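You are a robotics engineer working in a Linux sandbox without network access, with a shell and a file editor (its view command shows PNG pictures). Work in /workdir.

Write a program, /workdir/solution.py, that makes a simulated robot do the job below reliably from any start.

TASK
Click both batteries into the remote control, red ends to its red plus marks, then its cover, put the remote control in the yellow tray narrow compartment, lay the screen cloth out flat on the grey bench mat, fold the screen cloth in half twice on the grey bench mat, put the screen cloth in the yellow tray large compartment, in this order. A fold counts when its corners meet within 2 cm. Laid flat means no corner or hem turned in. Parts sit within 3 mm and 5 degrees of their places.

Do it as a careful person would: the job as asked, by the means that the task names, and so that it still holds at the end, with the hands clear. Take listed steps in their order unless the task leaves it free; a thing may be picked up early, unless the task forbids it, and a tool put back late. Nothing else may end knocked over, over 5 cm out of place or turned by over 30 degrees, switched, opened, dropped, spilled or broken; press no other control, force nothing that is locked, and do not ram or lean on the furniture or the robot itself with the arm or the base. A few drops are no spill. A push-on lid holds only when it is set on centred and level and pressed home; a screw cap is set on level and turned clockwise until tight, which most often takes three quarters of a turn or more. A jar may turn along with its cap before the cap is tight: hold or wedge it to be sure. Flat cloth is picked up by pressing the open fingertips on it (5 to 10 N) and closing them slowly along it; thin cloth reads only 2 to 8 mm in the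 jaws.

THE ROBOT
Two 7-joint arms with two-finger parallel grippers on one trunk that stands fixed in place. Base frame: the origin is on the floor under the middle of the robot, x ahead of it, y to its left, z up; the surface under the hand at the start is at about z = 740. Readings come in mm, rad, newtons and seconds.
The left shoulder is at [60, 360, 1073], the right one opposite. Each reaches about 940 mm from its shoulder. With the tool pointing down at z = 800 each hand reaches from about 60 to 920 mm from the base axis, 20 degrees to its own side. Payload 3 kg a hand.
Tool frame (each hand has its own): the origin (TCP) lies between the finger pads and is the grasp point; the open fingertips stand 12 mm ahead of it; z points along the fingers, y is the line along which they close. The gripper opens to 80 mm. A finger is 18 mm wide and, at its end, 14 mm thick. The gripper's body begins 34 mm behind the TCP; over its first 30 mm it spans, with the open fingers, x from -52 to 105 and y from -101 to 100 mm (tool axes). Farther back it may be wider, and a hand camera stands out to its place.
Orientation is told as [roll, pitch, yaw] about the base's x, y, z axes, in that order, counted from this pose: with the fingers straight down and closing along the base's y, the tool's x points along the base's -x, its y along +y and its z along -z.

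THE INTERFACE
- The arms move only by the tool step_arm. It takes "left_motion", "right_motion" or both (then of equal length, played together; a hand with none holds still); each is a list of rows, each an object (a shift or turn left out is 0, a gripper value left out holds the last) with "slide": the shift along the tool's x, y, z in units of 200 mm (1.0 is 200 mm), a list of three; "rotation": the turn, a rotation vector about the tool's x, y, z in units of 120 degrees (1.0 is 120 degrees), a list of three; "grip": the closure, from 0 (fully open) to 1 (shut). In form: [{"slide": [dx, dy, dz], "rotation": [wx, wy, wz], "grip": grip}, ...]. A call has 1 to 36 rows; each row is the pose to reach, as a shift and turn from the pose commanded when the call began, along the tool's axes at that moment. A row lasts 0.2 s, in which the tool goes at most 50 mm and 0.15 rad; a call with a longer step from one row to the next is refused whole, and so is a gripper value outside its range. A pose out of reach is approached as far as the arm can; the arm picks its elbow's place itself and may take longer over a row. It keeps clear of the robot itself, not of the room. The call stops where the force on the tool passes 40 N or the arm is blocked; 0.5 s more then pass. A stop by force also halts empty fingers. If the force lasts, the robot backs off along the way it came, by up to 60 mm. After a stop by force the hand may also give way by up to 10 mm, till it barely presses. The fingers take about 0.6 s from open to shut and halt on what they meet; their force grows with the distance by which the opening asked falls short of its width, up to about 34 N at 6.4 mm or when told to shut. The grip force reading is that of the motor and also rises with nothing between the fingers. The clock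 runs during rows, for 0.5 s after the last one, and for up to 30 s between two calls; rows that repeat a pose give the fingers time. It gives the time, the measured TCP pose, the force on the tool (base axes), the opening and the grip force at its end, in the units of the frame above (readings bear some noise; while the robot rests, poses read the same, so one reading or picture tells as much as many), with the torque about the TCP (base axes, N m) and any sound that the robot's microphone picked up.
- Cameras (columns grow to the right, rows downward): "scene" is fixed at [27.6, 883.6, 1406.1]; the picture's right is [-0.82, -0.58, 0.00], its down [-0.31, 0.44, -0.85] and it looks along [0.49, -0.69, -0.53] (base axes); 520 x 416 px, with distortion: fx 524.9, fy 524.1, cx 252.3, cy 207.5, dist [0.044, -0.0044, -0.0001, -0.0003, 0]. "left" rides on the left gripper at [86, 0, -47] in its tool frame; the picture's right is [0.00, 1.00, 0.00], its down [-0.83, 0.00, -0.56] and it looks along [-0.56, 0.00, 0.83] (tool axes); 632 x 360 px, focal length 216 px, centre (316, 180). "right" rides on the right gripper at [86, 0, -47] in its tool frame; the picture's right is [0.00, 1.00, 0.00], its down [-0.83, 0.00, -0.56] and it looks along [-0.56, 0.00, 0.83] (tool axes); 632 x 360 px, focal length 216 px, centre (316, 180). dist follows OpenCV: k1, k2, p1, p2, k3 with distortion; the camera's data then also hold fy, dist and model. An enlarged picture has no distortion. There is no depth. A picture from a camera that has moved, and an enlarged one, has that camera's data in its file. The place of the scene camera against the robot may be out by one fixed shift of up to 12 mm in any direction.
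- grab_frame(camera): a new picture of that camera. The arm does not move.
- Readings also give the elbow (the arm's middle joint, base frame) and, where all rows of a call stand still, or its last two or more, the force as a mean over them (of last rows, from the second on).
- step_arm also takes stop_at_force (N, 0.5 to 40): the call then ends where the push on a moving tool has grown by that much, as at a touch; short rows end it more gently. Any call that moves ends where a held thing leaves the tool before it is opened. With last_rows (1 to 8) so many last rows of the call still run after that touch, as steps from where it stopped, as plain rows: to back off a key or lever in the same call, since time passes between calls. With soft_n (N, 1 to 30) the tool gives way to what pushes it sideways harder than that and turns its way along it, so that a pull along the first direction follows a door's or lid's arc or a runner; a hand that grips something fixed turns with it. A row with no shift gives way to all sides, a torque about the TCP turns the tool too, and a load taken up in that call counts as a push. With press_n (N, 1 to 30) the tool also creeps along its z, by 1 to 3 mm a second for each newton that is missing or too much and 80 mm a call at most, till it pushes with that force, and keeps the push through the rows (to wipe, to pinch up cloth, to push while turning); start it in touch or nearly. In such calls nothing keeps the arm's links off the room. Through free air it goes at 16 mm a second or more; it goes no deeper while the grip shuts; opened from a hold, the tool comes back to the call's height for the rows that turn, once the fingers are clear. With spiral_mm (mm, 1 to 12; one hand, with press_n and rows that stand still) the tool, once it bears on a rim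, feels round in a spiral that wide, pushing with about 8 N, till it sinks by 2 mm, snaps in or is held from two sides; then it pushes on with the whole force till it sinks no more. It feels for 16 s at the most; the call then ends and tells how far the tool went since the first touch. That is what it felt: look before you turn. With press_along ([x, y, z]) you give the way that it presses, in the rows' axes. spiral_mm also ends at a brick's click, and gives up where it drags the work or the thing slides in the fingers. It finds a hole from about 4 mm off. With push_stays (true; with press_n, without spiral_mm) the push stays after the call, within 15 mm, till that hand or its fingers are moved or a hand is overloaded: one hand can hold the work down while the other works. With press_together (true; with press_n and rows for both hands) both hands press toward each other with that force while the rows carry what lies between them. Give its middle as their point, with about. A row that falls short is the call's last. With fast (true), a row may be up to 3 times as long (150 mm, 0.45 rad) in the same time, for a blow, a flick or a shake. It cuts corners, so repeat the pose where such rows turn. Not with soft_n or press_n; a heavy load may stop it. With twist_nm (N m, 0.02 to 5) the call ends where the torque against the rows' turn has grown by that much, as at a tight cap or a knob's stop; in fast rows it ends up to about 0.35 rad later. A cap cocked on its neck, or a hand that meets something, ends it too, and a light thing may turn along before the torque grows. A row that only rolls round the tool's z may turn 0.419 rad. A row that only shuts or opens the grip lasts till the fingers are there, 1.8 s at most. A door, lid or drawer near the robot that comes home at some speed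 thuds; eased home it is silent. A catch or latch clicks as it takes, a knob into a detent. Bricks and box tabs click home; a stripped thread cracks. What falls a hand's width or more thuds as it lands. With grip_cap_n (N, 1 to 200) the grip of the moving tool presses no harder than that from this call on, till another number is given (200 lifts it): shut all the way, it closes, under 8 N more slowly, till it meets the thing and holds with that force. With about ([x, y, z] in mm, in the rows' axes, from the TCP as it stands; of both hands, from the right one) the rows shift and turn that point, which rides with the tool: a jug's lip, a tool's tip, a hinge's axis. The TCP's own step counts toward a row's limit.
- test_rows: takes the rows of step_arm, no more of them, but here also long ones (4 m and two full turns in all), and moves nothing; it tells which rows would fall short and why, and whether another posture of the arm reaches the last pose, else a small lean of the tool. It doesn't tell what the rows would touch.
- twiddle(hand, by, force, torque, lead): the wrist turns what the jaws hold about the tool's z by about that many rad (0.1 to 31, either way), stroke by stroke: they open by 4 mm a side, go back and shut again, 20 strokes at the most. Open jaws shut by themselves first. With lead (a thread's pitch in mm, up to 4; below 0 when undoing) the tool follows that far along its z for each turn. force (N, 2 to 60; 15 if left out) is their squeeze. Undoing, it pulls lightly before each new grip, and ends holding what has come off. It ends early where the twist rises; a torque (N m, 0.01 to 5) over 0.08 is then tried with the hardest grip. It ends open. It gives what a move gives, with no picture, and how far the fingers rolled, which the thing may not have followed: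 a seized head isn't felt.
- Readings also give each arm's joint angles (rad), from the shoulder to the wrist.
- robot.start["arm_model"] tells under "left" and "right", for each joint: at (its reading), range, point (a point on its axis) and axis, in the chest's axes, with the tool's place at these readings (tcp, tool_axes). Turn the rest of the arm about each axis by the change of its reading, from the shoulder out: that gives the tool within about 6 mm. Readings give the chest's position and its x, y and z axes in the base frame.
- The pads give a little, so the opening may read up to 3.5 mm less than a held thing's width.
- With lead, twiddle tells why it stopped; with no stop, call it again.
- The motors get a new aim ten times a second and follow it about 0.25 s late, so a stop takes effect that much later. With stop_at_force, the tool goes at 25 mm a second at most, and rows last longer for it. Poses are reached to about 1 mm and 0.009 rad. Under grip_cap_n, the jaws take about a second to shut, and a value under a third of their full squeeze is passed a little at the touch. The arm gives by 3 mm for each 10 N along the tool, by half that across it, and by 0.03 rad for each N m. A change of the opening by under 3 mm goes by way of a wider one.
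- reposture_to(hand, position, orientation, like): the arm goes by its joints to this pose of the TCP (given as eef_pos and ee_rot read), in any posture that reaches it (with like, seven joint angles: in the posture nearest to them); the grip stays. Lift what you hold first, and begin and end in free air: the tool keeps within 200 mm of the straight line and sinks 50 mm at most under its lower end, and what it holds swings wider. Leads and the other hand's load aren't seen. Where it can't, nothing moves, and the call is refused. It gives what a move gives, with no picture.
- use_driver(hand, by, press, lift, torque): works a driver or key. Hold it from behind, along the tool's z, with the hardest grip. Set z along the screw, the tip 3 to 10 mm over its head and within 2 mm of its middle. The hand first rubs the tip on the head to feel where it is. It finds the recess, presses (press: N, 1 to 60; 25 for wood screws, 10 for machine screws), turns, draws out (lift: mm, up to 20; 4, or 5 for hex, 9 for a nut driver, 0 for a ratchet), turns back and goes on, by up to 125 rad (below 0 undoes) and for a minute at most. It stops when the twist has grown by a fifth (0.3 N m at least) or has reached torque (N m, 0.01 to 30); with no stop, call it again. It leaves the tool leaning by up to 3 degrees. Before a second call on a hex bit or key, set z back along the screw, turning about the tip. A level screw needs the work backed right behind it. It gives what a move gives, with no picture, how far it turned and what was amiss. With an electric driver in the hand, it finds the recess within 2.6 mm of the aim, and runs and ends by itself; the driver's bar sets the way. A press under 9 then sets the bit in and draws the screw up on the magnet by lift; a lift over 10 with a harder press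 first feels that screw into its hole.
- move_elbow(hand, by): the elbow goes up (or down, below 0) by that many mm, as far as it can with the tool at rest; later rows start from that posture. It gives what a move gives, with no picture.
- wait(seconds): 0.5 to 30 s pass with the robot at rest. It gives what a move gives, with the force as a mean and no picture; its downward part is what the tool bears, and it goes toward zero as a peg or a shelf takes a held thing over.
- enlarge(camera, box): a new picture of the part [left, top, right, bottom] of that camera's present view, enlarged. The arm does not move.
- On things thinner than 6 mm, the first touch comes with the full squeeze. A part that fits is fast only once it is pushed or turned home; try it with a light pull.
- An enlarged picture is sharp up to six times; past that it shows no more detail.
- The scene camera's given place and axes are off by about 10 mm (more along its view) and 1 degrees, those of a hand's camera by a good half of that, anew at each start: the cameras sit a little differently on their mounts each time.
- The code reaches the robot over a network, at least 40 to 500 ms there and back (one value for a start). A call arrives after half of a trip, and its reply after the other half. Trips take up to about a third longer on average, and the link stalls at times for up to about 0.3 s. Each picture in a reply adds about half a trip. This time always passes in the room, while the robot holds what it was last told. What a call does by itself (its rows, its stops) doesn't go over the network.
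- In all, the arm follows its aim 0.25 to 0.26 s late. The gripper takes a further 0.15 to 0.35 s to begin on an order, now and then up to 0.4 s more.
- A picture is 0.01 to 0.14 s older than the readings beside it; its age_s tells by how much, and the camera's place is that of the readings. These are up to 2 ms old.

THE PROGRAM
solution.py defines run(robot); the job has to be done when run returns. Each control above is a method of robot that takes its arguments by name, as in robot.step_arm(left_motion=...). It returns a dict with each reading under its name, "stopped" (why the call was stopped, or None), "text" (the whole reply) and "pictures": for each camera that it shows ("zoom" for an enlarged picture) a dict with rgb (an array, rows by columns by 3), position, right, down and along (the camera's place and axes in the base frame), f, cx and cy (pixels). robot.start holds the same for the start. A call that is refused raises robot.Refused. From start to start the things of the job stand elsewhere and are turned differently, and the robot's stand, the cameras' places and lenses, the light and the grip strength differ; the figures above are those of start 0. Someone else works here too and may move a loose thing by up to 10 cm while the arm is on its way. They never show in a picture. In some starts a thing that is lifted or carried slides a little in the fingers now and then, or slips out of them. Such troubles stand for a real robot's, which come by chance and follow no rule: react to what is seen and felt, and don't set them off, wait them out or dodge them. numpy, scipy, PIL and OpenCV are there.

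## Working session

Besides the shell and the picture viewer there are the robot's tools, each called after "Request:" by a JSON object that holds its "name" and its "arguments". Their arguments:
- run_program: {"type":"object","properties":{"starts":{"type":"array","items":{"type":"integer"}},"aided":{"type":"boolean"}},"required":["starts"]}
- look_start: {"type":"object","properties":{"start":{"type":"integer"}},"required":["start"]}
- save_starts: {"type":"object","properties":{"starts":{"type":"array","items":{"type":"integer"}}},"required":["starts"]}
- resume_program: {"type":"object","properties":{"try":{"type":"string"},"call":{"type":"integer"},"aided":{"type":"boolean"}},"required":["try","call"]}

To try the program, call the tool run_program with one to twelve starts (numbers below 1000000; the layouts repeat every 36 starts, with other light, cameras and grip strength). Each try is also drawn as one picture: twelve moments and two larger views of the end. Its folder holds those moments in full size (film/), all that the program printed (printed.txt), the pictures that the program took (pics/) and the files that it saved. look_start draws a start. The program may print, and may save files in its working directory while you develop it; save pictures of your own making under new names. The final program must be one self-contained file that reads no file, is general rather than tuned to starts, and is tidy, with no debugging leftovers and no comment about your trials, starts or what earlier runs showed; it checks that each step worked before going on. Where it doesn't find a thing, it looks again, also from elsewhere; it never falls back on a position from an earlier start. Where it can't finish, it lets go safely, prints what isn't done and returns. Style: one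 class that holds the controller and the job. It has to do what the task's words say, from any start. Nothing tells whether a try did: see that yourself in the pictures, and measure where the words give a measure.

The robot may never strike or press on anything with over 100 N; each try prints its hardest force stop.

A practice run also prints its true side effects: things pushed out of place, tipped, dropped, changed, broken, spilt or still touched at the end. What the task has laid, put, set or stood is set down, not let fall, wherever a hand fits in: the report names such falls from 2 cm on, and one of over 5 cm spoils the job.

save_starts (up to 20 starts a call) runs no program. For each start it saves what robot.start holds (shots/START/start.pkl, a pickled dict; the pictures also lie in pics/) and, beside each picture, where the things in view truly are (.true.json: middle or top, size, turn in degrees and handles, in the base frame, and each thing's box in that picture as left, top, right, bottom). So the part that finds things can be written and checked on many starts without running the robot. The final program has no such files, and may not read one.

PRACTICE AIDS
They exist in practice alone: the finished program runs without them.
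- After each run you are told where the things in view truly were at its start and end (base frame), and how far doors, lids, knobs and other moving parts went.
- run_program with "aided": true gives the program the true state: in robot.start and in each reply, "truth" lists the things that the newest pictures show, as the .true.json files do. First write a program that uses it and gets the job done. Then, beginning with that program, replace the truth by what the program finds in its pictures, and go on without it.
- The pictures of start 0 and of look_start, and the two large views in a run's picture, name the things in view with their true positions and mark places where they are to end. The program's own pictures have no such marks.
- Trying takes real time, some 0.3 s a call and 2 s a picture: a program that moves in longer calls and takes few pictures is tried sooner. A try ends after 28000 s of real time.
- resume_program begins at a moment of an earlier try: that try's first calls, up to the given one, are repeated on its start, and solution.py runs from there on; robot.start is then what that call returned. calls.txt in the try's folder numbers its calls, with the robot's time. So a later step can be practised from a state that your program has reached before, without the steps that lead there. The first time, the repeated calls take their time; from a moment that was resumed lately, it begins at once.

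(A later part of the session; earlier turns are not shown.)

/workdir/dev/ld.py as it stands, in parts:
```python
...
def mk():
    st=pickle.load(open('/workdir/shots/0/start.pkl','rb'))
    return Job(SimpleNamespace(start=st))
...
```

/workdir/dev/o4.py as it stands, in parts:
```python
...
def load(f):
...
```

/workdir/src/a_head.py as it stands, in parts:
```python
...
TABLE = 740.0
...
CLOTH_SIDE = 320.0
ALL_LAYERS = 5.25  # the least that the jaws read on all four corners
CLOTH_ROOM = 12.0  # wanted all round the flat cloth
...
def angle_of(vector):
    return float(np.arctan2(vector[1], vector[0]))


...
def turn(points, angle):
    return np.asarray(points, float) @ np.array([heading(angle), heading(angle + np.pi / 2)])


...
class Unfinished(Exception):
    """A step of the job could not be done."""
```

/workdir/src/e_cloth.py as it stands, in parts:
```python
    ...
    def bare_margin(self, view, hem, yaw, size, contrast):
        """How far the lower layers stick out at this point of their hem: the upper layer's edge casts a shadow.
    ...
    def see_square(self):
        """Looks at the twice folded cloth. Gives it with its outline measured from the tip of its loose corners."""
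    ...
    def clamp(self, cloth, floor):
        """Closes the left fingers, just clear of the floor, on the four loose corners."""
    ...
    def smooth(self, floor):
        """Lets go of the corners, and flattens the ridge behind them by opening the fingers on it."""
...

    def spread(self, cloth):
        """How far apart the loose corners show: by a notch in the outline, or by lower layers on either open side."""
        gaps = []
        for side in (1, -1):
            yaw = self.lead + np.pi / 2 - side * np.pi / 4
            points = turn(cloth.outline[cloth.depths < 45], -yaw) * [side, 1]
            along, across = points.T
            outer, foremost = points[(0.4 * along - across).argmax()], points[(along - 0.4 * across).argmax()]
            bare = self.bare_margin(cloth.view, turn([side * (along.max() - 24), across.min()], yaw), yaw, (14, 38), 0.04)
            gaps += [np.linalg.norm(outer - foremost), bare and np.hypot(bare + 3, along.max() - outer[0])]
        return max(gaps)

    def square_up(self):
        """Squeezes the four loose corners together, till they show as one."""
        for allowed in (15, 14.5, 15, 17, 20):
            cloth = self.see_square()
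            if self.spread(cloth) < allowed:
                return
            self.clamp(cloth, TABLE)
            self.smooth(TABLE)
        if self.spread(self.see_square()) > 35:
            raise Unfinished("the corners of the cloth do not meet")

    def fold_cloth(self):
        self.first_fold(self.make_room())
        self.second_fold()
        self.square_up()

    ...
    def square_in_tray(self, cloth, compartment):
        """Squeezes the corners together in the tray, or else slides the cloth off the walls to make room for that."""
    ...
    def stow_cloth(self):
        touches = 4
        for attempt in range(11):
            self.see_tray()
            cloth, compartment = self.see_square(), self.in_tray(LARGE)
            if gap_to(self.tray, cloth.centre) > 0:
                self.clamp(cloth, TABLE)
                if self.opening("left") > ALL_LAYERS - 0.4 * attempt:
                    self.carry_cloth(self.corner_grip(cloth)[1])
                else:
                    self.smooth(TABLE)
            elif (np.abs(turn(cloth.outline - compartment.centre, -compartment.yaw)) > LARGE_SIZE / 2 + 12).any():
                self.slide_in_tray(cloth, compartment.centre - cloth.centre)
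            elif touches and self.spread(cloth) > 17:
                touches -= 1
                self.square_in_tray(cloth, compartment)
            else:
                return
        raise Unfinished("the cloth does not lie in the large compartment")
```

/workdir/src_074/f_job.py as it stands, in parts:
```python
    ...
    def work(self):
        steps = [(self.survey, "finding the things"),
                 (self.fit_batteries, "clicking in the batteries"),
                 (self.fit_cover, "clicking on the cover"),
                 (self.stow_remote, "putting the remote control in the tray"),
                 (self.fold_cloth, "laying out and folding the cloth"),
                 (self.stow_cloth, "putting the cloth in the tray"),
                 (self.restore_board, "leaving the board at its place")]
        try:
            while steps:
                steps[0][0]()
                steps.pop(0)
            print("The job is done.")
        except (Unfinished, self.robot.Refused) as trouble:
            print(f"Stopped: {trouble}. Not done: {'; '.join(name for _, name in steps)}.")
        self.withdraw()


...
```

View /workdir/v/a.png

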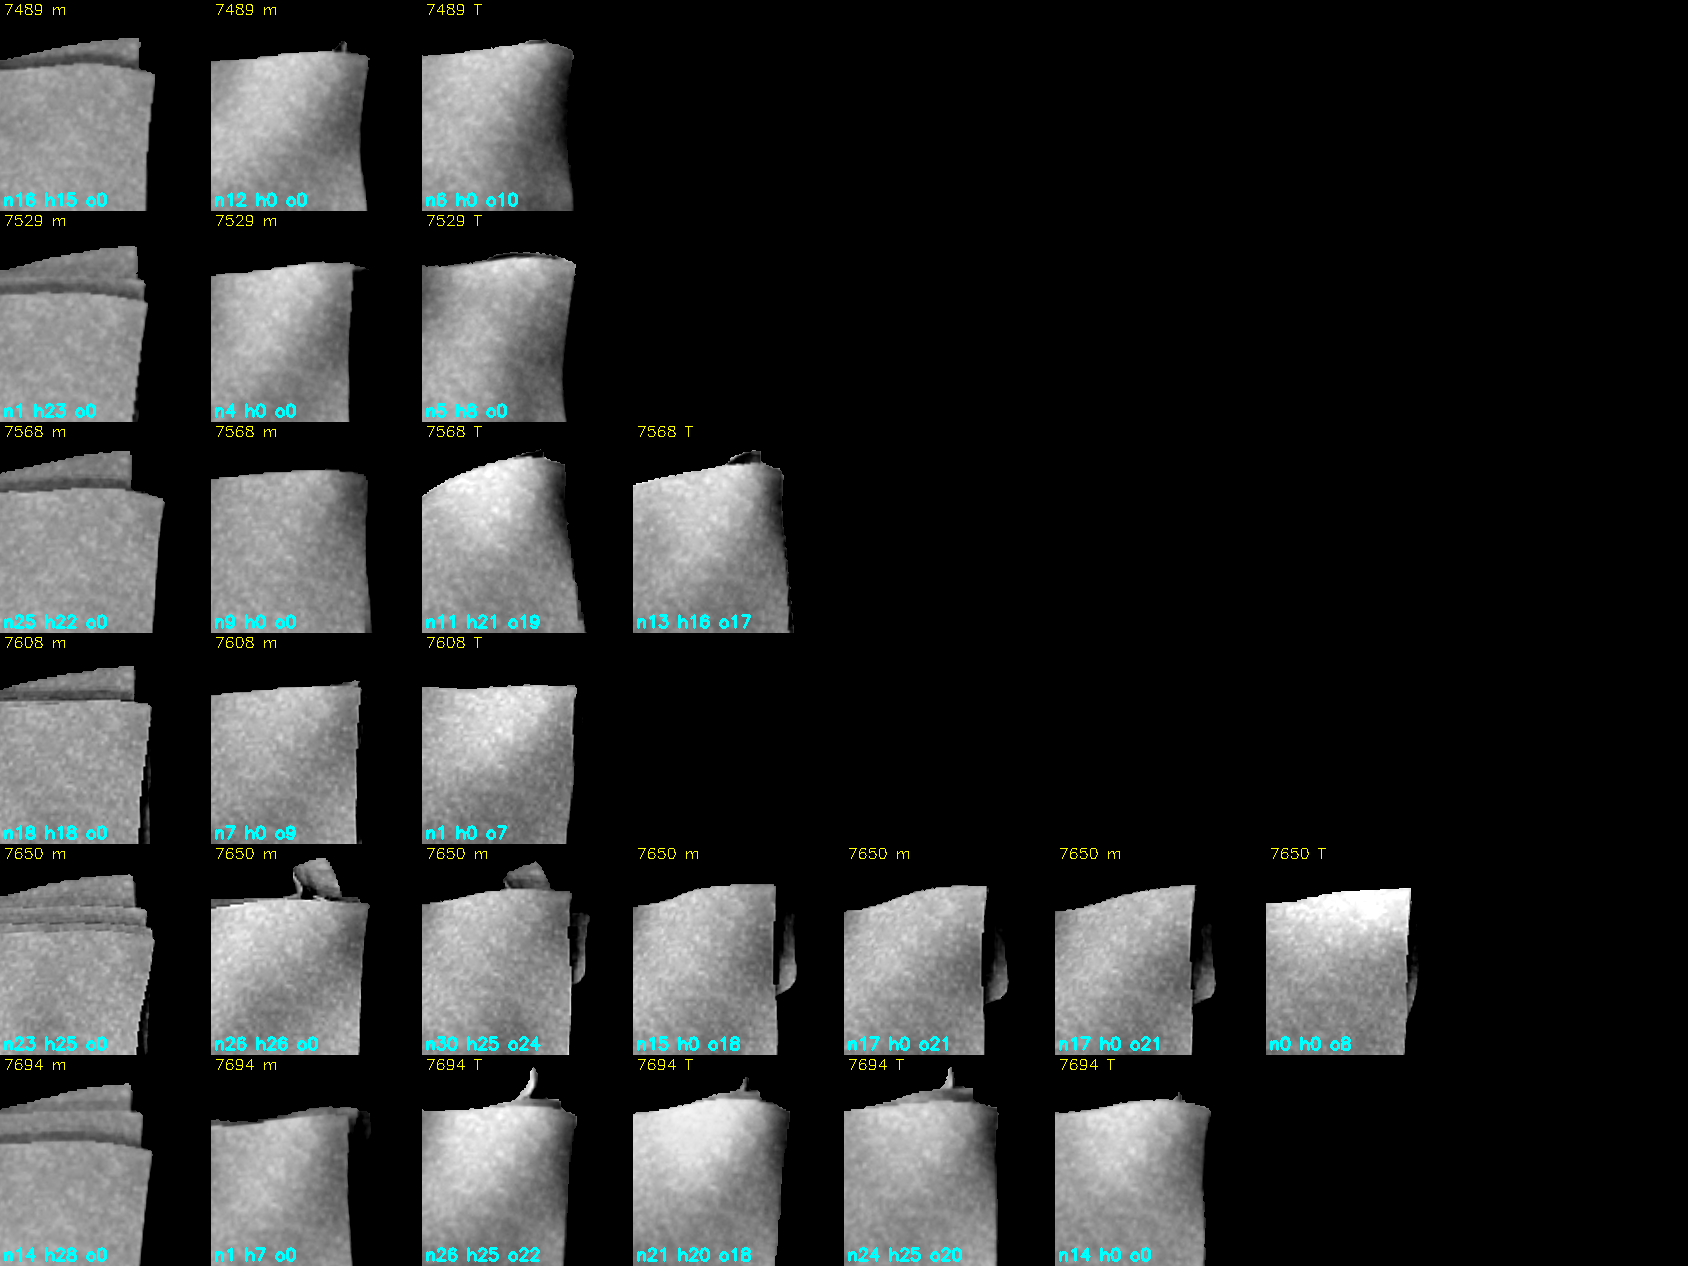

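View /workdir/v/b.png

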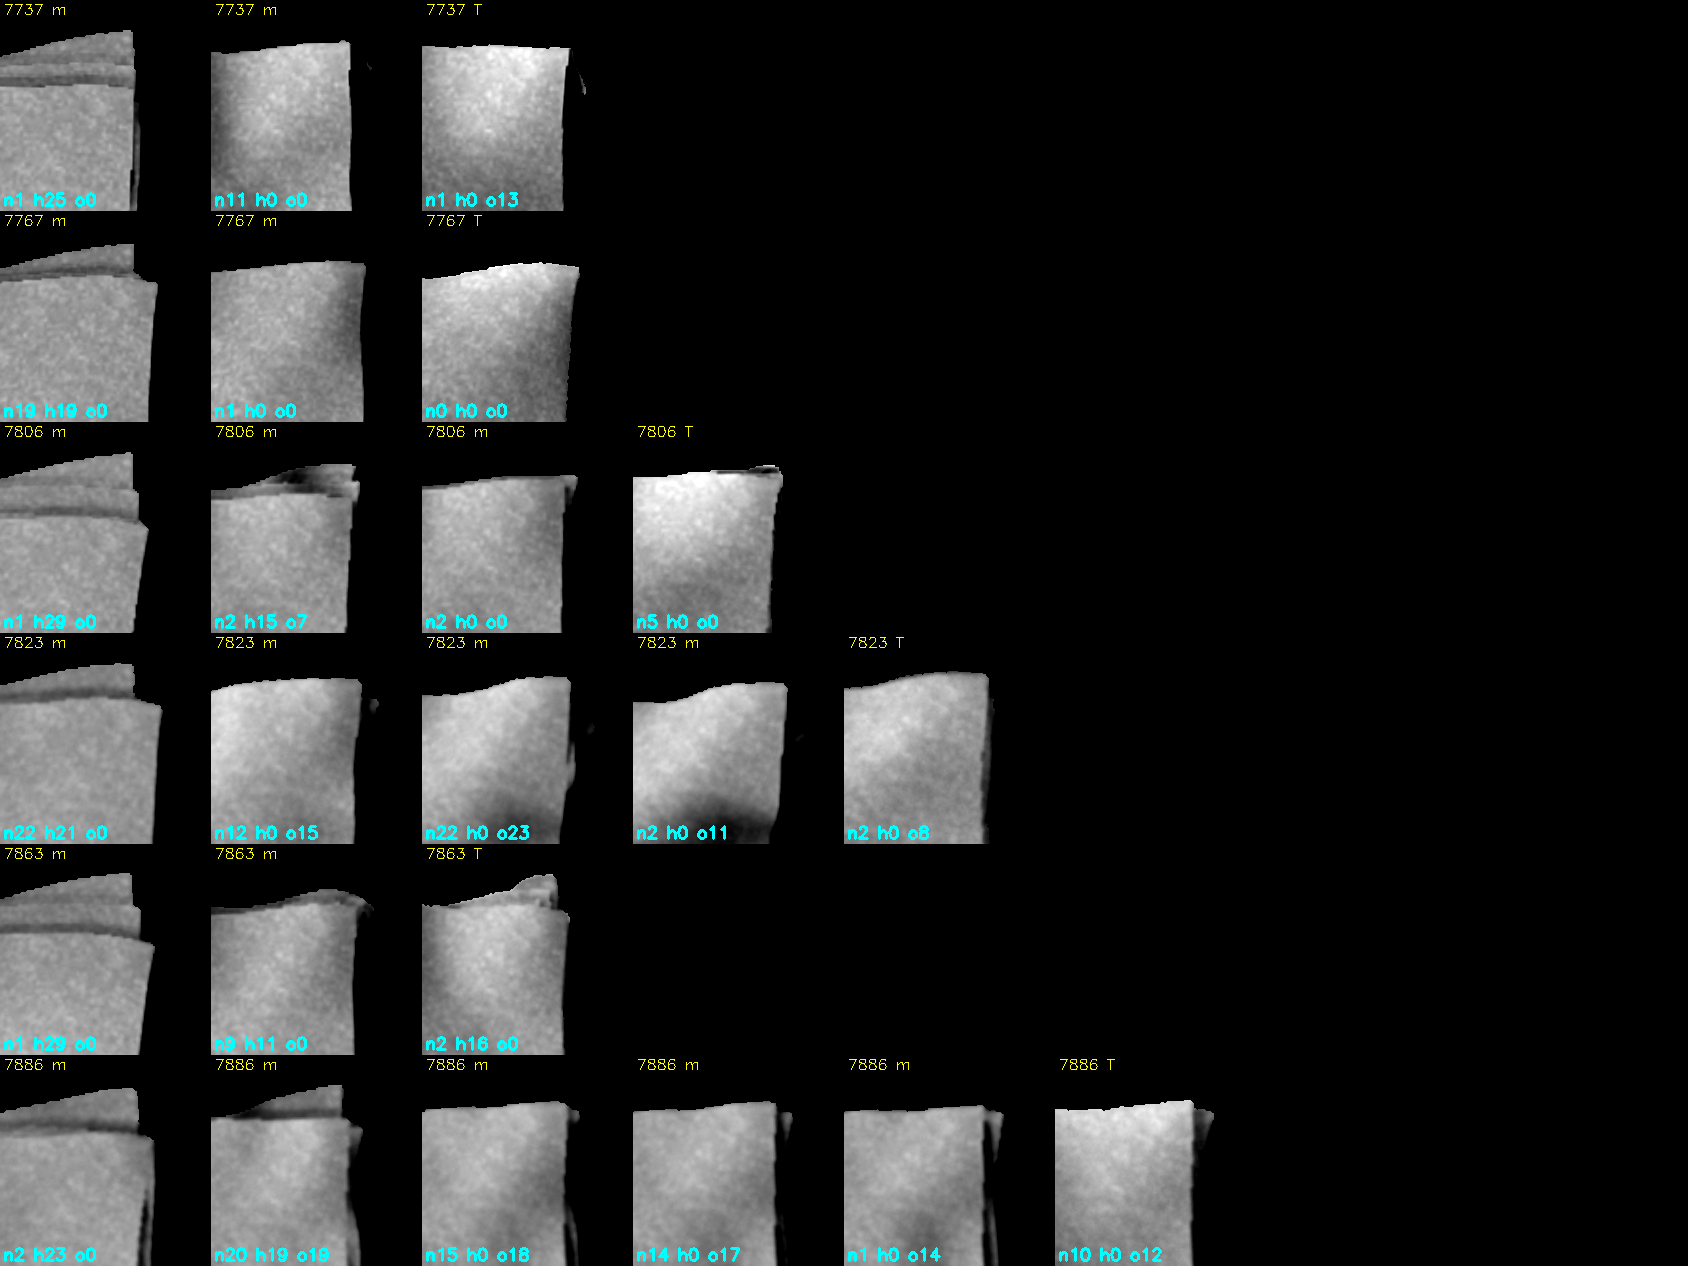

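```bash
cd /workdir && cp -r src src_075 && python3 - <<'E'
p='src/e_cloth.py'; s=open(p).read()
a=s.index('    def spread(self'); b=s.index('    def fold_cloth(self')
s=s[:a]+'''    def spread(self, cloth):
        """How far from the top corner a lower one shows: on the side of the hems, and on the side of the strip's ends."""
        gaps = []
        for side in (1, -1):
            yaw = self.lead + np.pi / 2 - side * np.pi / 4
            points = turn(cloth.outline[cloth.depths < 45], -yaw) * [side, 1]
            along, across = points.T
            outer, foremost = points[(0.4 * along - across).argmax()], points[(along - 0.4 * across).argmax()]
            notch = np.linalg.norm(outer - foremost)
            bare = self.bare_margin(cloth.view, turn([side * (along.max() - 24), across.min()], yaw), yaw, (14, 38), 0.04)
            gaps.append(bare and max(notch, np.hypot(bare + 3, along.max() - outer[0])))
        return gaps if any(gaps) else [notch, 0.0]

    def square_up(self):
        """Squeezes the four loose corners together. Each further squeeze takes the top corner toward the hems."""
        for squeezes, allowed in enumerate((15, 15, 15, 17, 20)):
            cloth = self.see_square()
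            hems, ends = self.spread(cloth)
            if hems < allowed and (squeezes or ends < allowed):
                return
            self.clamp(cloth, TABLE)
            self.smooth(TABLE)
        if max(self.spread(self.see_square())) > 35:
            raise Unfinished("the corners of the cloth do not meet")

'''+s[b:]
old='''            elif touches and self.spread(cloth) > 17:
                touches -= 1
                self.square_in_tray(cloth, compartment)
            else:
                return
        raise Unfinished("the cloth does not lie in the large compartment")
'''
new='''            elif touches and self.spread(cloth)[0] > 17:
                touches -= 1
                self.square_in_tray(cloth, compartment)
            else:
                return
        raise Unfinished("the cloth does not lie in the large compartment")

    def check_corners(self):
        """Judges the fold by the last view of the cloth."""
        gap = max(self.spread(self.cloth))
        if gap > CORNERS_MEET:
            raise Unfinished(f"the corners of the cloth seem to lie {gap:.0f} mm apart")
'''
assert old in s; s=s.replace(old,new); open(p,'w').write(s)
p='src/f_job.py'; s=open(p).read()
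old='''"leaving the board at its place")]'''
assert old in s
s=s.replace(old,'''"leaving the board at its place"),
                 (self.check_corners, "keeping the corners of the cloth together")]'''); open(p,'w').write(s)
p='src/a_head.py'; s=open(p).read()
s=s.replace("ALL_LAYERS = 5.25","CORNERS_MEET = 20.0\nALL_LAYERS = 5.25"); open(p,'w').write(s)
E
cat src/*.py > solution.py; python3 -m py_compile solution.py; grep -n "self.cloth\b" src/b_motion.py src/c_see.py src/d_remote.py; sed -n '/def restore_board/,/^$/p;/def push_board/,/^$/p' src/d_remote.py; sed -n '/def sample/,/^$/p' src/c_see.py
cat > /tmp/t.py <<'E'
exec(open('/workdir/dev/ld.py').read())
j=mk()
for f in sorted(glob.glob('/workdir/runs/074_start*/views.pkl'))[:8]:
    V=pickle.load(open(f,'rb'))
    for tag in V:
      if tag[0]!='q': continue
      c,K,lens=V[tag]; j.lens=lens; j.lead=angle_of(K[:,:2].mean(0)-c.centre)
      j.see_cloth=lambda r,c=c: setattr(j,'cloth',c) or c
      cl=j.see_square()
      try: j.check_corners(); r='ok'
      except Unfinished as e: r=str(e)
      print(f.split('start')[1][:4],tag,round(max(np.linalg.norm(a-b) for a in K for b in K)),np.round(j.spread(cl)),r)
E
python3 /tmp/t.py
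```

```text
src/b_motion.py:12:        self.mat = self.tray = self.board = self.remote = self.battery = self.cover = self.cloth = None
src/d_remote.py:28:            self.cloth = self.mat and (self.find_cloth(left) or self.find_cloth(right))
src/d_remote.py:31:            if self.mat and self.tray and self.cloth and self.board:
src/d_remote.py:35:        self.calibrate("left", np.r_[self.cloth.centre, TABLE + 15])
src/d_remote.py:48:        things, scores = (self.board, self.tray, self.cloth, self.remote, self.cover), []
src/d_remote.py:230:            way = wrap(remote.yaw, angle_of(self.cloth.centre - around.mean(0)), np.pi / 2)
src/d_remote.py:256:                outward = [np.linalg.norm(self.on_remote(slot * [1, 11]).centre - self.cloth.centre) for slot in SLOTS]
    def push_board(self, way, distance):
        """Slides the board along, with the open fingers behind one of its edges."""
        places = self.pusher(self.board, way, distance)
        hand = self.hand_to_touch(places)
        yaw = self.wrist_yaw(hand, places[0], way, np.pi)
        start, end = (pose(place, TABLE + TIP + 3.5, yaw, -0.2 * np.cos(yaw - way)) for place in places)
        self.travel({hand: raised(start, 40)}, opening=70)
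        self.move({hand: start}, step=10, stop_at_force=8)
        self.move({hand: end}, step=8, stop_at_force=20)
        shift = max(0, distance - np.linalg.norm(self.aim[hand][:2] - end[:2])) * heading(way)
        self.board = box(self.board.centre + shift, self.board.yaw, BOARD_TOP, BOARD_SIZE)
        self.move({hand: self.aim[hand] + np.r_[-8 * heading(way), 20, 0, 0, 0]}, step=10)

    def restore_board(self):
        home = self.board_home
        for attempt in range(8 if home else 0):
            offset = home.centre - self.see_board().centre
            if np.linalg.norm(offset) < 12 + 4 * attempt:
                return
            way = wrap(home.yaw, angle_of(offset), np.pi / 2)
            self.push_board(way, offset @ heading(way))
        if home:
            raise Unfinished("the board does not slide back")
    def sample(self, view, image, xy, z):
        """The image's values at these places on the level plane at height z; nan outside the view."""
        xy = np.asarray(xy, float)
        pixels = self.project(view, np.concatenate([xy, np.full(xy.shape[:-1] + (1,), z)], -1))
        return map_coordinates(np.float32(image), np.moveaxis(pixels[..., ::-1], -1, 0), order=1, cval=np.nan)

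7062 q 15 [14.  0.] ok
7062 q1 20 [0. 0.] ok
7062 q2 24 [1. 0.] ok
7109 q 27 [24.  0.] the corners of the cloth seem to lie 24 mm apart
7109 q1 17 [ 0. 13.] ok
7153 q 19 [20.  0.] ok
7153 q1 10 [ 0. 15.] ok
7195 q 19 [20.  0.] ok
7195 q1 8 [0. 0.] ok
7195 q2 6 [1. 0.] ok
7235 q 22 [22.  0.] the corners of the cloth seem to lie 22 mm apart
7235 q1 18 [15.  0.] ok
7236 q 19 [20.  0.] the corners of the cloth seem to lie 20 mm apart
7236 q1 11 [1. 0.] ok
7281 q 33 [32.  0.] the corners of the cloth seem to lie 32 mm apart
7281 q1 11 [10. 10.] ok
7328 q 20 [19.  0.] ok
7328 q1 22 [19.  0.] ok
7328 q2 25 [23.  0.] the corners of the cloth seem to lie 23 mm apart
```

Request:
{"name": "run_program", "arguments": {"starts": [7924,7963,8002,8041,8080,8119,8157,8196,8236,8276], "aided": false}}

```text
start 7924: the program ran to its end; ended at 507 s after 284 calls; force stops 0; side effects: none; picture: runs/076_start7924/film.png
truly, at the start (base frame, mm): remote control middle [530.0, -159.0, 761.0], turned -171.0 degrees; battery middle [461.0, -104.0, 755.0], turned -171.0 degrees; battery middle [455.0, -69.0, 755.0], turned 9.0 degrees; battery cover middle [567.0, -70.0, 757.0], turned -177.0 degrees; yellow tray narrow compartment top [600.0, 368.0, 744.0], turned -86.0 degrees; screen cloth middle [520.0, 115.0, 753.0], its own corners [[443.0, -22.0, 741.0], [642.0, 47.0, 741.0], [593.0, 239.0, 744.0], [385.0, 172.0, 742.0]], 43% lying open; grey bench mat top [480.0, 111.0, 740.0], turned 0.0 degrees; yellow tray large compartment top [446.0, 358.0, 744.0], turned -86.0 degrees; red loom middle [570.0, -436.0, 743.0]; yellow loom middle [670.0, -436.0, 743.0]; remote board middle [524.0, -117.0, 745.0], turned 99.0 degrees; yellow tray middle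 [491.0, 361.0, 752.0], turned -86.0 degrees; red plug middle [593.0, -518.0, 745.0], turned -95.0 degrees; red plug middle [547.0, -518.0, 745.0], turned -85.0 degrees; yellow plug middle [647.0, -518.0, 745.0], turned -76.0 degrees; yellow plug middle [693.0, -518.0, 745.0], turned -109.0 degrees
truly, at the end (base frame, mm): screen cloth middle [444.0, 363.0, 751.0], its own corners [[527.0, 289.0, 745.0], [532.0, 301.0, 750.0], [530.0, 306.0, 746.0], [532.0, 310.0, 745.0]], 26% lying open; grey bench mat top [480.0, 111.0, 740.0], turned 0.0 degrees; yellow tray large compartment top [447.0, 358.0, 744.0], turned -86.0 degrees; red plug middle [547.0, -518.0, 745.0], turned -85.0 degrees; red plug middle [593.0, -518.0, 745.0], turned -95.0 degrees; fuse cap middle [647.0, 620.0, 761.0], turned -90.0 degrees; fittings board middle [625.0, 655.0, 750.0], turned -90.0 degrees; red loom middle [570.0, -436.0, 743.0]; yellow tray middle [491.0, 361.0, 752.0], turned -86.0 degrees; yellow plug middle [647.0, -518.0, 745.0], turned -76.0 degrees; screening can middle [700.0, 607.0, 778.0], turned -90.0 degrees; screening can middle [700.0, 655.0, 778.0], turned -90.0 degrees; yellow plug middle [693.0, -518.0, 745.0], turned -109.0 degrees; yellow loom middle [670.0, -436.0, 743.0]
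Stopped: the corners of the cloth seem to lie 30 mm apart. Not done: keeping the corners of the cloth together.

start 7963: the program ran to its end; ended at 503 s after 273 calls; force stops 0; side effects: none; picture: runs/076_start7963/film.png
truly, at the start (base frame, mm): remote control middle [591.0, -170.0, 761.0], turned -130.0 degrees; battery middle [503.0, -175.0, 755.0], turned -130.0 degrees; battery middle [475.0, -152.0, 755.0], turned 50.0 degrees; battery cover middle [560.0, -79.0, 757.0], turned -136.0 degrees; yellow tray narrow compartment top [719.0, 390.0, 744.0], turned -90.0 degrees; screen cloth middle [534.0, 93.0, 753.0], its own corners [[439.0, -32.0, 741.0], [646.0, 8.0, 741.0], [624.0, 205.0, 744.0], [409.0, 168.0, 742.0]], 42% lying open; grey bench mat top [530.0, 60.0, 740.0], turned 0.0 degrees; yellow tray large compartment top [566.0, 391.0, 744.0], turned -90.0 degrees; red loom middle [620.0, -486.0, 743.0]; yellow tray middle [610.0, 391.0, 752.0], turned -90.0 degrees; remote board middle [559.0, -143.0, 745.0], turned 140.0 degrees; red plug middle [597.0, -568.0, 745.0], turned -85.0 degrees; yellow loom middle [720.0, -486.0, 743.0]; red plug middle [643.0, -568.0, 745.0], turned -95.0 degrees; yellow plug middle [697.0, -568.0, 745.0], turned -76.0 degrees; yellow plug middle [743.0, -568.0, 745.0], turned -109.0 degrees
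truly, at the end (base frame, mm): screen cloth middle [568.0, 393.0, 757.0], its own corners [[635.0, 320.0, 745.0], [641.0, 316.0, 749.0], [639.0, 321.0, 745.0], [629.0, 327.0, 747.0]], 23% lying open; grey bench mat top [530.0, 60.0, 740.0], turned 0.0 degrees; yellow tray large compartment top [565.0, 391.0, 744.0], turned -90.0 degrees; red plug middle [597.0, -568.0, 745.0], turned -85.0 degrees; red plug middle [643.0, -568.0, 745.0], turned -95.0 degrees; red loom middle [620.0, -486.0, 743.0]; fittings board middle [675.0, 605.0, 750.0], turned -90.0 degrees; yellow tray middle [610.0, 391.0, 752.0], turned -90.0 degrees; yellow plug middle [697.0, -568.0, 745.0], turned -76.0 degrees; yellow loom middle [720.0, -486.0, 743.0]; yellow plug middle [743.0, -568.0, 745.0], turned -109.0 degrees
The job is done.

start 8002: the program ran to its end; ended at 521 s after 271 calls; force stops 0; side effects: none; picture: runs/076_start8002/film.png
truly, at the start (base frame, mm): remote control middle [417.0, -171.0, 761.0], turned 88.0 degrees; battery middle [484.0, -113.0, 755.0], turned 88.0 degrees; battery middle [520.0, -115.0, 755.0], turned -92.0 degrees; battery cover middle [498.0, -224.0, 757.0], turned 82.0 degrees; yellow tray narrow compartment top [585.0, 414.0, 744.0], turned -78.0 degrees; screen cloth middle [558.0, 126.0, 753.0], its own corners [[430.0, 35.0, 741.0], [639.0, 12.0, 741.0], [678.0, 206.0, 743.0], [461.0, 235.0, 742.0]], 43% lying open; grey bench mat top [480.0, 111.0, 740.0], turned 0.0 degrees; yellow tray large compartment top [435.0, 382.0, 744.0], turned -78.0 degrees; red loom middle [570.0, -436.0, 743.0]; yellow loom middle [670.0, -436.0, 743.0]; red plug middle [547.0, -518.0, 745.0], turned -85.0 degrees; red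 plug middle [593.0, -518.0, 745.0], turned -95.0 degrees; remote board middle [459.0, -173.0, 745.0], turned -2.0 degrees; yellow plug middle [647.0, -518.0, 745.0], turned -76.0 degrees; yellow plug middle [693.0, -518.0, 745.0], turned -109.0 degrees; yellow tray middle [479.0, 391.0, 752.0], turned -78.0 degrees
truly, at the end (base frame, mm): remote control middle [589.0, 414.0, 757.0], turned 102.0 degrees; battery cover middle [599.0, 365.0, 762.0], turned 102.0 degrees; yellow tray narrow compartment top [587.0, 414.0, 744.0], turned -78.0 degrees; screen cloth middle [437.0, 373.0, 757.0], its own corners [[516.0, 312.0, 745.0], [523.0, 315.0, 748.0], [519.0, 318.0, 745.0], [513.0, 317.0, 747.0]], 21% lying open; grey bench mat top [480.0, 111.0, 740.0], turned 0.0 degrees; yellow tray large compartment top [436.0, 382.0, 744.0], turned -78.0 degrees; pilot bulb middle [550.0, 610.0, 765.0], turned -90.0 degrees; red plug middle [547.0, -518.0, 745.0], turned -85.0 degrees; control knob middle [595.0, 610.0, 756.0], turned -40.0 degrees; control knob middle [597.0, 655.0, 756.0], turned -125.0 degrees; control knob middle [595.0, 700.0, 756.0], turned -70.0 degrees; red plug middle [593.0, -518.0, 745.0], turned -95.0 degrees; yellow tray middle [480.0, 391.0, 752.0], turned -78.0 degrees; smoothing capacitor middle [647.0, 685.0, 778.0], turned -90.0 degrees; fuse cap middle [647.0, 620.0, 761.0], turned -90.0 degrees; fittings board middle [625.0, 655.0, 750.0], turned -90.0 degrees
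The job is done.

start 8041: the program ran to its end; ended at 865 s after 384 calls; force stops 0; side effects: none; picture: runs/076_start8041/film.png
truly, at the start (base frame, mm): remote control middle [470.0, -135.0, 761.0], turned 68.0 degrees; battery middle [552.0, -103.0, 755.0], turned 68.0 degrees; battery middle [586.0, -117.0, 755.0], turned -112.0 degrees; battery cover middle [528.0, -212.0, 757.0], turned 62.0 degrees; yellow tray narrow compartment top [614.0, 436.0, 744.0], turned -83.0 degrees; screen cloth middle [511.0, 128.0, 753.0], its own corners [[430.0, -6.0, 741.0], [631.0, 56.0, 741.0], [588.0, 249.0, 744.0], [378.0, 189.0, 742.0]], 43% lying open; grey bench mat top [480.0, 111.0, 740.0], turned 0.0 degrees; yellow tray large compartment top [462.0, 418.0, 744.0], turned -83.0 degrees; red loom middle [570.0, -436.0, 743.0]; yellow loom middle [670.0, -436.0, 743.0]; remote board middle [509.0, -151.0, 745.0], turned -22.0 degrees; red plug middle [547.0, -518.0, 745.0], turned -85.0 degrees; red plug middle [593.0, -518.0, 745.0], turned -95.0 degrees; yellow plug middle [647.0, -518.0, 745.0], turned -76.0 degrees; yellow plug middle [693.0, -518.0, 745.0], turned -109.0 degrees; yellow tray middle [506.0, 423.0, 752.0], turned -83.0 degrees
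truly, at the end (base frame, mm): remote control middle [617.0, 438.0, 757.0], turned 96.0 degrees; battery cover middle [622.0, 388.0, 762.0], turned 96.0 degrees; yellow tray narrow compartment top [615.0, 436.0, 744.0], turned -83.0 degrees; screen cloth middle [455.0, 409.0, 756.0], its own corners [[533.0, 345.0, 750.0], [540.0, 353.0, 748.0], [538.0, 355.0, 747.0], [538.0, 358.0, 745.0]], 23% lying open; grey bench mat top [480.0, 111.0, 740.0], turned 0.0 degrees; yellow tray large compartment top [463.0, 418.0, 744.0], turned -83.0 degrees; pilot bulb middle [550.0, 610.0, 765.0], turned -90.0 degrees; red plug middle [547.0, -518.0, 745.0], turned -85.0 degrees; control knob middle [595.0, 610.0, 756.0], turned -40.0 degrees; control knob middle [597.0, 655.0, 756.0], turned -125.0 degrees; yellow tray middle [507.0, 424.0, 752.0], turned -83.0 degrees; red plug middle [593.0, -518.0, 745.0], turned -95.0 degrees; fuse cap middle [647.0, 620.0, 761.0], turned -90.0 degrees; fittings board middle [625.0, 655.0, 750.0], turned -90.0 degrees; red loom middle [570.0, -436.0, 743.0]; yellow plug middle [647.0, -518.0, 745.0], turned -76.0 degrees
The job is done.

start 8080: the program ran to its end; ended at 613 s after 328 calls; force stops 0; side effects: none; picture: runs/076_start8080/film.png
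truly, at the start (base frame, mm): remote control middle [453.0, -298.0, 761.0], turned -89.0 degrees; battery middle [389.0, -359.0, 755.0], turned -89.0 degrees; battery middle [353.0, -360.0, 755.0], turned 91.0 degrees; battery cover middle [370.0, -249.0, 757.0], turned -95.0 degrees; yellow tray narrow compartment top [642.0, 380.0, 744.0], turned -102.0 degrees; screen cloth middle [537.0, 122.0, 753.0], its own corners [[411.0, 29.0, 741.0], [620.0, 9.0, 741.0], [655.0, 204.0, 743.0], [439.0, 229.0, 742.0]], 43% lying open; grey bench mat top [480.0, 111.0, 740.0], turned 0.0 degrees; yellow tray large compartment top [492.0, 413.0, 744.0], turned -102.0 degrees; remote board middle [411.0, -299.0, 745.0], turned -179.0 degrees; red loom middle [570.0, -436.0, 743.0]; red plug middle [547.0, -518.0, 745.0], turned -85.0 degrees; red plug middle [593.0, -518.0, 745.0], turned -95.0 degrees; yellow loom middle [670.0, -436.0, 743.0]; yellow plug middle [647.0, -518.0, 745.0], turned -76.0 degrees; yellow tray middle [536.0, 403.0, 752.0], turned -102.0 degrees; yellow plug middle [693.0, -518.0, 745.0], turned -109.0 degrees
truly, at the end (base frame, mm): remote control middle [642.0, 381.0, 757.0], turned 78.0 degrees; battery cover middle [632.0, 332.0, 762.0], turned 77.0 degrees; yellow tray narrow compartment top [642.0, 380.0, 744.0], turned -102.0 degrees; screen cloth middle [502.0, 428.0, 756.0], its own corners [[568.0, 341.0, 748.0], [563.0, 349.0, 751.0], [559.0, 350.0, 750.0], [565.0, 345.0, 749.0]], 23% lying open; grey bench mat top [480.0, 111.0, 740.0], turned 0.0 degrees; yellow tray large compartment top [492.0, 413.0, 744.0], turned -102.0 degrees; pilot bulb middle [550.0, 610.0, 765.0], turned -90.0 degrees; red plug middle [547.0, -518.0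, 745.0], turned -85.0 degrees; control knob middle [595.0, 610.0, 756.0], turned -40.0 degrees; red plug middle [593.0, -518.0, 745.0], turned -95.0 degrees; fuse cap middle [647.0, 620.0, 761.0], turned -90.0 degrees; fittings board middle [625.0, 655.0, 750.0], turned -90.0 degrees; red loom middle [570.0, -436.0, 743.0]; yellow tray middle [535.0, 403.0, 752.0], turned -102.0 degrees; yellow plug middle [647.0, -518.0, 745.0], turned -76.0 degrees; screening can middle [700.0, 607.0, 778.0], turned -90.0 degrees
The job is done.

start 8119: the program ran to its end; ended at 648 s after 357 calls; force stops 2, the hardest at 40 N; side effects: none; picture: runs/076_start8119/film.png
truly, at the start (base frame, mm): remote control middle [487.0, -283.0, 761.0], turned 162.0 degrees; battery middle [451.0, -203.0, 755.0], turned 162.0 degrees; battery middle [462.0, -169.0, 755.0], turned -18.0 degrees; battery cover middle [560.0, -221.0, 757.0], turned 156.0 degrees; yellow tray narrow compartment top [640.0, 424.0, 744.0], turned -73.0 degrees; screen cloth middle [456.0, 85.0, 753.0], its own corners [[388.0, -57.0, 741.0], [583.0, 24.0, 741.0], [522.0, 212.0, 743.0], [319.0, 133.0, 742.0]], 43% lying open; grey bench mat top [480.0, 111.0, 740.0], turned 0.0 degrees; yellow tray large compartment top [493.0, 378.0, 744.0], turned -73.0 degrees; remote board middle [500.0, -243.0, 745.0], turned 72.0 degrees; red loom middle [570.0, -436.0, 743.0]; yellow tray middle [536.0, 391.0, 752.0], turned -73.0 degrees; yellow loom middle [670.0, -436.0, 743.0]; red plug middle [547.0, -518.0, 745.0], turned -85.0 degrees; red plug middle [593.0, -518.0, 745.0], turned -95.0 degrees; yellow plug middle [647.0, -518.0, 745.0], turned -76.0 degrees; yellow plug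 middle [693.0, -518.0, 745.0], turned -109.0 degrees
truly, at the end (base frame, mm): remote control middle [641.0, 424.0, 757.0], turned 108.0 degrees; battery cover middle [656.0, 376.0, 762.0], turned 108.0 degrees; screen cloth middle [488.0, 396.0, 754.0], its own corners [[499.0, 274.0, 749.0], [600.0, 346.0, 745.0], [579.0, 338.0, 745.0], [564.0, 361.0, 745.0]], 28% lying open; yellow tray large compartment top [494.0, 378.0, 744.0], turned -73.0 degrees; red plug middle [547.0, -518.0, 745.0], turned -85.0 degrees; control knob middle [595.0, 610.0, 756.0], turned -40.0 degrees; red plug middle [593.0, -518.0, 745.0], turned -95.0 degrees; fuse cap middle [647.0, 620.0, 761.0], turned -90.0 degrees; fittings board middle [625.0, 655.0, 750.0], turned -90.0 degrees; red loom middle [570.0, -436.0, 743.0]; yellow tray middle [536.0, 391.0, 752.0], turned -73.0 degrees; yellow plug middle [647.0, -518.0, 745.0], turned -76.0 degrees; screening can middle [700.0, 607.0, 778.0], turned -90.0 degrees; screening can middle [700.0, 655.0, 778.0], turned -90.0 degrees; yellow plug middle [693.0, -518.0, 745.0], turned -109.0 degrees; yellow loom middle [670.0, -436.0, 743.0]
Stopped: the cloth does not lie folded in a square. Not done: putting the cloth in the tray; leaving the board at its place; keeping the corners of the cloth together.

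start 8157: the program ran to its end; ended at 684 s after 317 calls; force stops 0; side effects: none; picture: runs/076_start8157/film.png
truly, at the start (base frame, mm): remote control middle [400.0, -198.0, 761.0], turned -81.0 degrees; battery middle [346.0, -267.0, 755.0], turned -81.0 degrees; battery middle [310.0, -273.0, 755.0], turned 99.0 degrees; battery cover middle [311.0, -161.0, 757.0], turned -87.0 degrees; yellow tray narrow compartment top [678.0, 393.0, 744.0], turned -87.0 degrees; screen cloth middle [434.0, 139.0, 753.0], its own corners [[357.0, 2.0, 741.0], [556.0, 71.0, 741.0], [507.0, 263.0, 744.0], [299.0, 196.0, 742.0]], 43% lying open; grey bench mat top [480.0, 111.0, 740.0], turned 0.0 degrees; yellow tray large compartment top [525.0, 384.0, 744.0], turned -87.0 degrees; red loom middle [570.0, -436.0, 743.0]; remote board middle [359.0, -204.0, 745.0], turned -171.0 degrees; red plug middle [547.0, -518.0, 745.0], turned -85.0 degrees; yellow loom middle [670.0, -436.0, 743.0]; red plug middle [593.0, -518.0, 745.0], turned -95.0 degrees; yellow plug middle [647.0, -518.0, 745.0], turned -76.0 degrees; yellow plug middle [693.0, -518.0, 745.0], turned -109.0 degrees; yellow tray middle [569.0, 387.0, 752.0], turned -87.0 degrees
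truly, at the end (base frame, mm): remote control middle [678.0, 391.0, 757.0], turned 94.0 degrees; battery cover middle [681.0, 342.0, 762.0], turned 93.0 degrees; yellow tray narrow compartment top [678.0, 393.0, 744.0], turned -87.0 degrees; screen cloth middle [520.0, 377.0, 755.0], its own corners [[594.0, 302.0, 745.0], [594.0, 305.0, 753.0], [590.0, 307.0, 747.0], [594.0, 317.0, 750.0]], 22% lying open; grey bench mat top [480.0, 111.0, 740.0], turned 0.0 degrees; yellow tray large compartment top [525.0, 384.0, 744.0], turned -87.0 degrees; pilot bulb middle [550.0, 610.0, 765.0], turned -90.0 degrees; red plug middle [547.0, -518.0, 745.0], turned -85.0 degrees; control knob middle [595.0, 610.0, 756.0], turned -40.0 degrees; red plug middle [593.0, -518.0, 745.0], turned -95.0 degrees; fuse cap middle [647.0, 620.0, 761.0], turned -90.0 degrees; fittings board middle [625.0, 655.0, 750.0], turned -90.0 degrees; red loom middle [570.0, -436.0, 743.0]; yellow plug middle [647.0, -518.0, 745.0], turned -76.0 degrees; screening can middle [700.0, 607.0, 778.0], turned -90.0 degrees; screening can middle [700.0, 655.0, 778.0], turned -90.0 degrees
The job is done.

start 8196: the program ran to its end; ended at 398 s after 232 calls; force stops 0; side effects: none; picture: runs/076_start8196/film.png
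truly, at the start (base frame, mm): remote control middle [476.0, -255.0, 761.0], turned -164.0 degrees; battery middle [400.0, -210.0, 755.0], turned -164.0 degrees; battery middle [390.0, -175.0, 755.0], turned 16.0 degrees; battery cover middle [501.0, -162.0, 757.0], turned -170.0 degrees; yellow tray narrow compartment top [651.0, 422.0, 744.0], turned -82.0 degrees; screen cloth middle [471.0, 96.0, 753.0], its own corners [[372.0, -26.0, 741.0], [580.0, 7.0, 741.0], [565.0, 205.0, 743.0], [349.0, 175.0, 742.0]], 43% lying open; grey bench mat top [480.0, 111.0, 740.0], turned 0.0 degrees; yellow tray large compartment top [499.0, 400.0, 744.0], turned -82.0 degrees; remote board middle [464.0, -215.0, 745.0], turned 106.0 degrees; yellow tray middle [544.0, 406.0, 752.0], turned -82.0 degrees; red loom middle [570.0, -436.0, 743.0]; red plug middle [547.0, -518.0, 745.0], turned -85.0 degrees; yellow loom middle [670.0, -436.0, 743.0]; red plug middle [593.0, -518.0, 745.0], turned -95.0 degrees
truly, at the end (base frame, mm): remote control middle [653.0, 422.0, 757.0], turned 99.0 degrees; battery cover middle [660.0, 373.0, 762.0], turned 99.0 degrees; screen cloth middle [499.0, 403.0, 756.0], its own corners [[569.0, 328.0, 745.0], [564.0, 323.0, 755.0], [567.0, 321.0, 749.0], [571.0, 335.0, 748.0]], 23% lying open; grey bench mat top [480.0, 111.0, 740.0], turned 0.0 degrees; yellow tray large compartment top [499.0, 400.0, 744.0], turned -82.0 degrees; pilot bulb middle [550.0, 610.0, 765.0], turned -90.0 degrees; red plug middle [547.0, -518.0, 745.0], turned -85.0 degrees; control knob middle [595.0, 610.0, 756.0], turned -40.0 degrees; control knob middle [597.0, 655.0, 756.0], turned -125.0 degrees; red plug middle [593.0, -518.0, 745.0], turned -95.0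 degrees; smoothing capacitor middle [647.0, 685.0, 778.0], turned -90.0 degrees; fuse cap middle [647.0, 620.0, 761.0], turned -90.0 degrees; fittings board middle [625.0, 655.0, 750.0], turned -90.0 degrees; red loom middle [570.0, -436.0, 743.0]; yellow tray middle [543.0, 406.0, 752.0], turned -82.0 degrees; yellow plug middle [647.0, -518.0, 745.0], turned -76.0 degrees
The job is done.

start 8236: the program ran to its end; ended at 649 s after 313 calls; force stops 0; side effects: none; picture: runs/076_start8236/film.png
truly, at the start (base frame, mm): remote control middle [489.0, -60.0, 761.0], turned -172.0 degrees; battery middle [421.0, -4.0, 755.0], turned -172.0 degrees; battery middle [416.0, 31.0, 755.0], turned 8.0 degrees; battery cover middle [527.0, 28.0, 757.0], turned -178.0 degrees; yellow tray narrow compartment top [660.0, 464.0, 744.0], turned -92.0 degrees; screen cloth middle [514.0, 204.0, 753.0], its own corners [[391.0, 106.0, 741.0], [602.0, 95.0, 741.0], [629.0, 291.0, 743.0], [411.0, 307.0, 742.0]], 43% lying open; grey bench mat top [480.0, 210.0, 740.0], turned 0.0 degrees; yellow tray large compartment top [506.0, 469.0, 744.0], turned -92.0 degrees; remote board middle [483.0, -18.0, 745.0], turned 98.0 degrees; red loom middle [570.0, -336.0, 743.0]; yellow loom middle [670.0, -336.0, 743.0]; yellow tray middle [551.0, 468.0, 752.0], turned -92.0 degrees; red plug middle [547.0, -418.0, 745.0], turned -85.0 degrees; red plug middle [593.0, -418.0, 745.0], turned -95.0 degrees; yellow plug middle [647.0, -418.0, 745.0], turned -76.0 degrees; yellow plug middle [693.0, -418.0, 745.0], turned -109.0 degrees
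truly, at the end (base frame, mm): remote control middle [661.0, 464.0, 757.0], turned 88.0 degrees; battery cover middle [659.0, 414.0, 762.0], turned 88.0 degrees; yellow tray narrow compartment top [660.0, 464.0, 744.0], turned -92.0 degrees; screen cloth middle [506.0, 478.0, 755.0], its own corners [[570.0, 394.0, 745.0], [576.0, 398.0, 749.0], [575.0, 402.0, 745.0], [568.0, 402.0, 746.0]], 24% lying open; grey bench mat top [480.0, 210.0, 740.0], turned 0.0 degrees; yellow tray large compartment top [507.0, 469.0, 744.0], turned -92.0 degrees; pilot bulb middle [550.0, 710.0, 765.0], turned -90.0 degrees; yellow tray middle [551.0, 468.0, 752.0], turned -92.0 degrees; control knob middle [595.0, 710.0, 756.0], turned -40.0 degrees; cartridge fuse middle [550.0, 800.0, 764.0], turned -90.0 degrees; red plug middle [547.0, -418.0, 745.0], turned -85.0 degrees; control knob middle [597.0, 755.0, 756.0], turned -125.0 degrees; fuse cap middle [647.0, 720.0, 761.0], turned -90.0 degrees; red plug middle [593.0, -418.0, 745.0], turned -95.0 degrees; control knob middle [595.0, 800.0, 756.0], turned -70.0 degrees; fittings board middle [625.0, 755.0, 750.0], turned -90.0 degrees
The job is done.

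start 8276: the program ran to its end; ended at 524 s after 255 calls; force stops 1, the hardest at 40 N; side effects: none; picture: runs/076_start8276/film.png
truly, at the start (base frame, mm): remote control middle [479.0, -205.0, 761.0], turned 154.0 degrees; battery middle [454.0, -121.0, 755.0], turned 154.0 degrees; battery middle [470.0, -88.0, 755.0], turned -26.0 degrees; battery cover middle [560.0, -154.0, 757.0], turned 148.0 degrees; yellow tray narrow compartment top [563.0, 417.0, 744.0], turned -84.0 degrees; screen cloth middle [544.0, 92.0, 753.0], its own corners [[469.0, -46.0, 741.0], [667.0, 26.0, 741.0], [615.0, 217.0, 744.0], [409.0, 147.0, 742.0]], 43% lying open; grey bench mat top [480.0, 111.0, 740.0], turned 0.0 degrees; yellow tray large compartment top [411.0, 401.0, 744.0], turned -84.0 degrees; yellow tray middle [455.0, 406.0, 752.0], turned -84.0 degrees; remote board middle [498.0, -167.0, 745.0], turned 64.0 degrees; red loom middle [570.0, -436.0, 743.0]; yellow loom middle [670.0, -436.0, 743.0]; red plug middle [593.0, -518.0, 745.0], turned -95.0 degrees; yellow plug middle [647.0, -518.0, 745.0], turned -76.0 degrees; red plug middle [547.0, -518.0, 745.0], turned -85.0 degrees; yellow plug middle [693.0, -518.0, 745.0], turned -109.0 degrees
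truly, at the end (base frame, mm): remote control middle [563.0, 416.0, 757.0], turned 96.0 degrees; battery cover middle [568.0, 367.0, 762.0], turned 96.0 degrees; yellow tray narrow compartment top [563.0, 417.0, 744.0], turned -84.0 degrees; screen cloth middle [410.0, 400.0, 754.0], its own corners [[493.0, 333.0, 745.0], [492.0, 336.0, 754.0], [491.0, 337.0, 750.0], [494.0, 346.0, 750.0]], 24% lying open; grey bench mat top [480.0, 111.0, 740.0], turned 0.0 degrees; yellow tray large compartment top [410.0, 401.0, 744.0], turned -84.0 degrees; pilot bulb middle [550.0, 610.0, 765.0], turned -90.0 degrees; red plug middle [547.0, -518.0, 745.0], turned -85.0 degrees; control knob middle [595.0, 610.0, 756.0], turned -40.0 degrees; control knob middle [597.0, 655.0, 756.0], turned -125.0 degrees; yellow tray middle [454.0, 405.0, 752.0], turned -84.0 degrees; control knob middle [595.0, 700.0, 756.0], turned -70.0 degrees; red plug middle [593.0, -518.0, 745.0], turned -95.0 degrees; smoothing capacitor middle [647.0, 685.0, 778.0], turned -90.0 degrees; fuse cap middle [647.0, 620.0, 761.0], turned -90.0 degrees; fittings board middle [625.0, 655.0, 750.0], turned -90.0 degrees
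The job is done.
```

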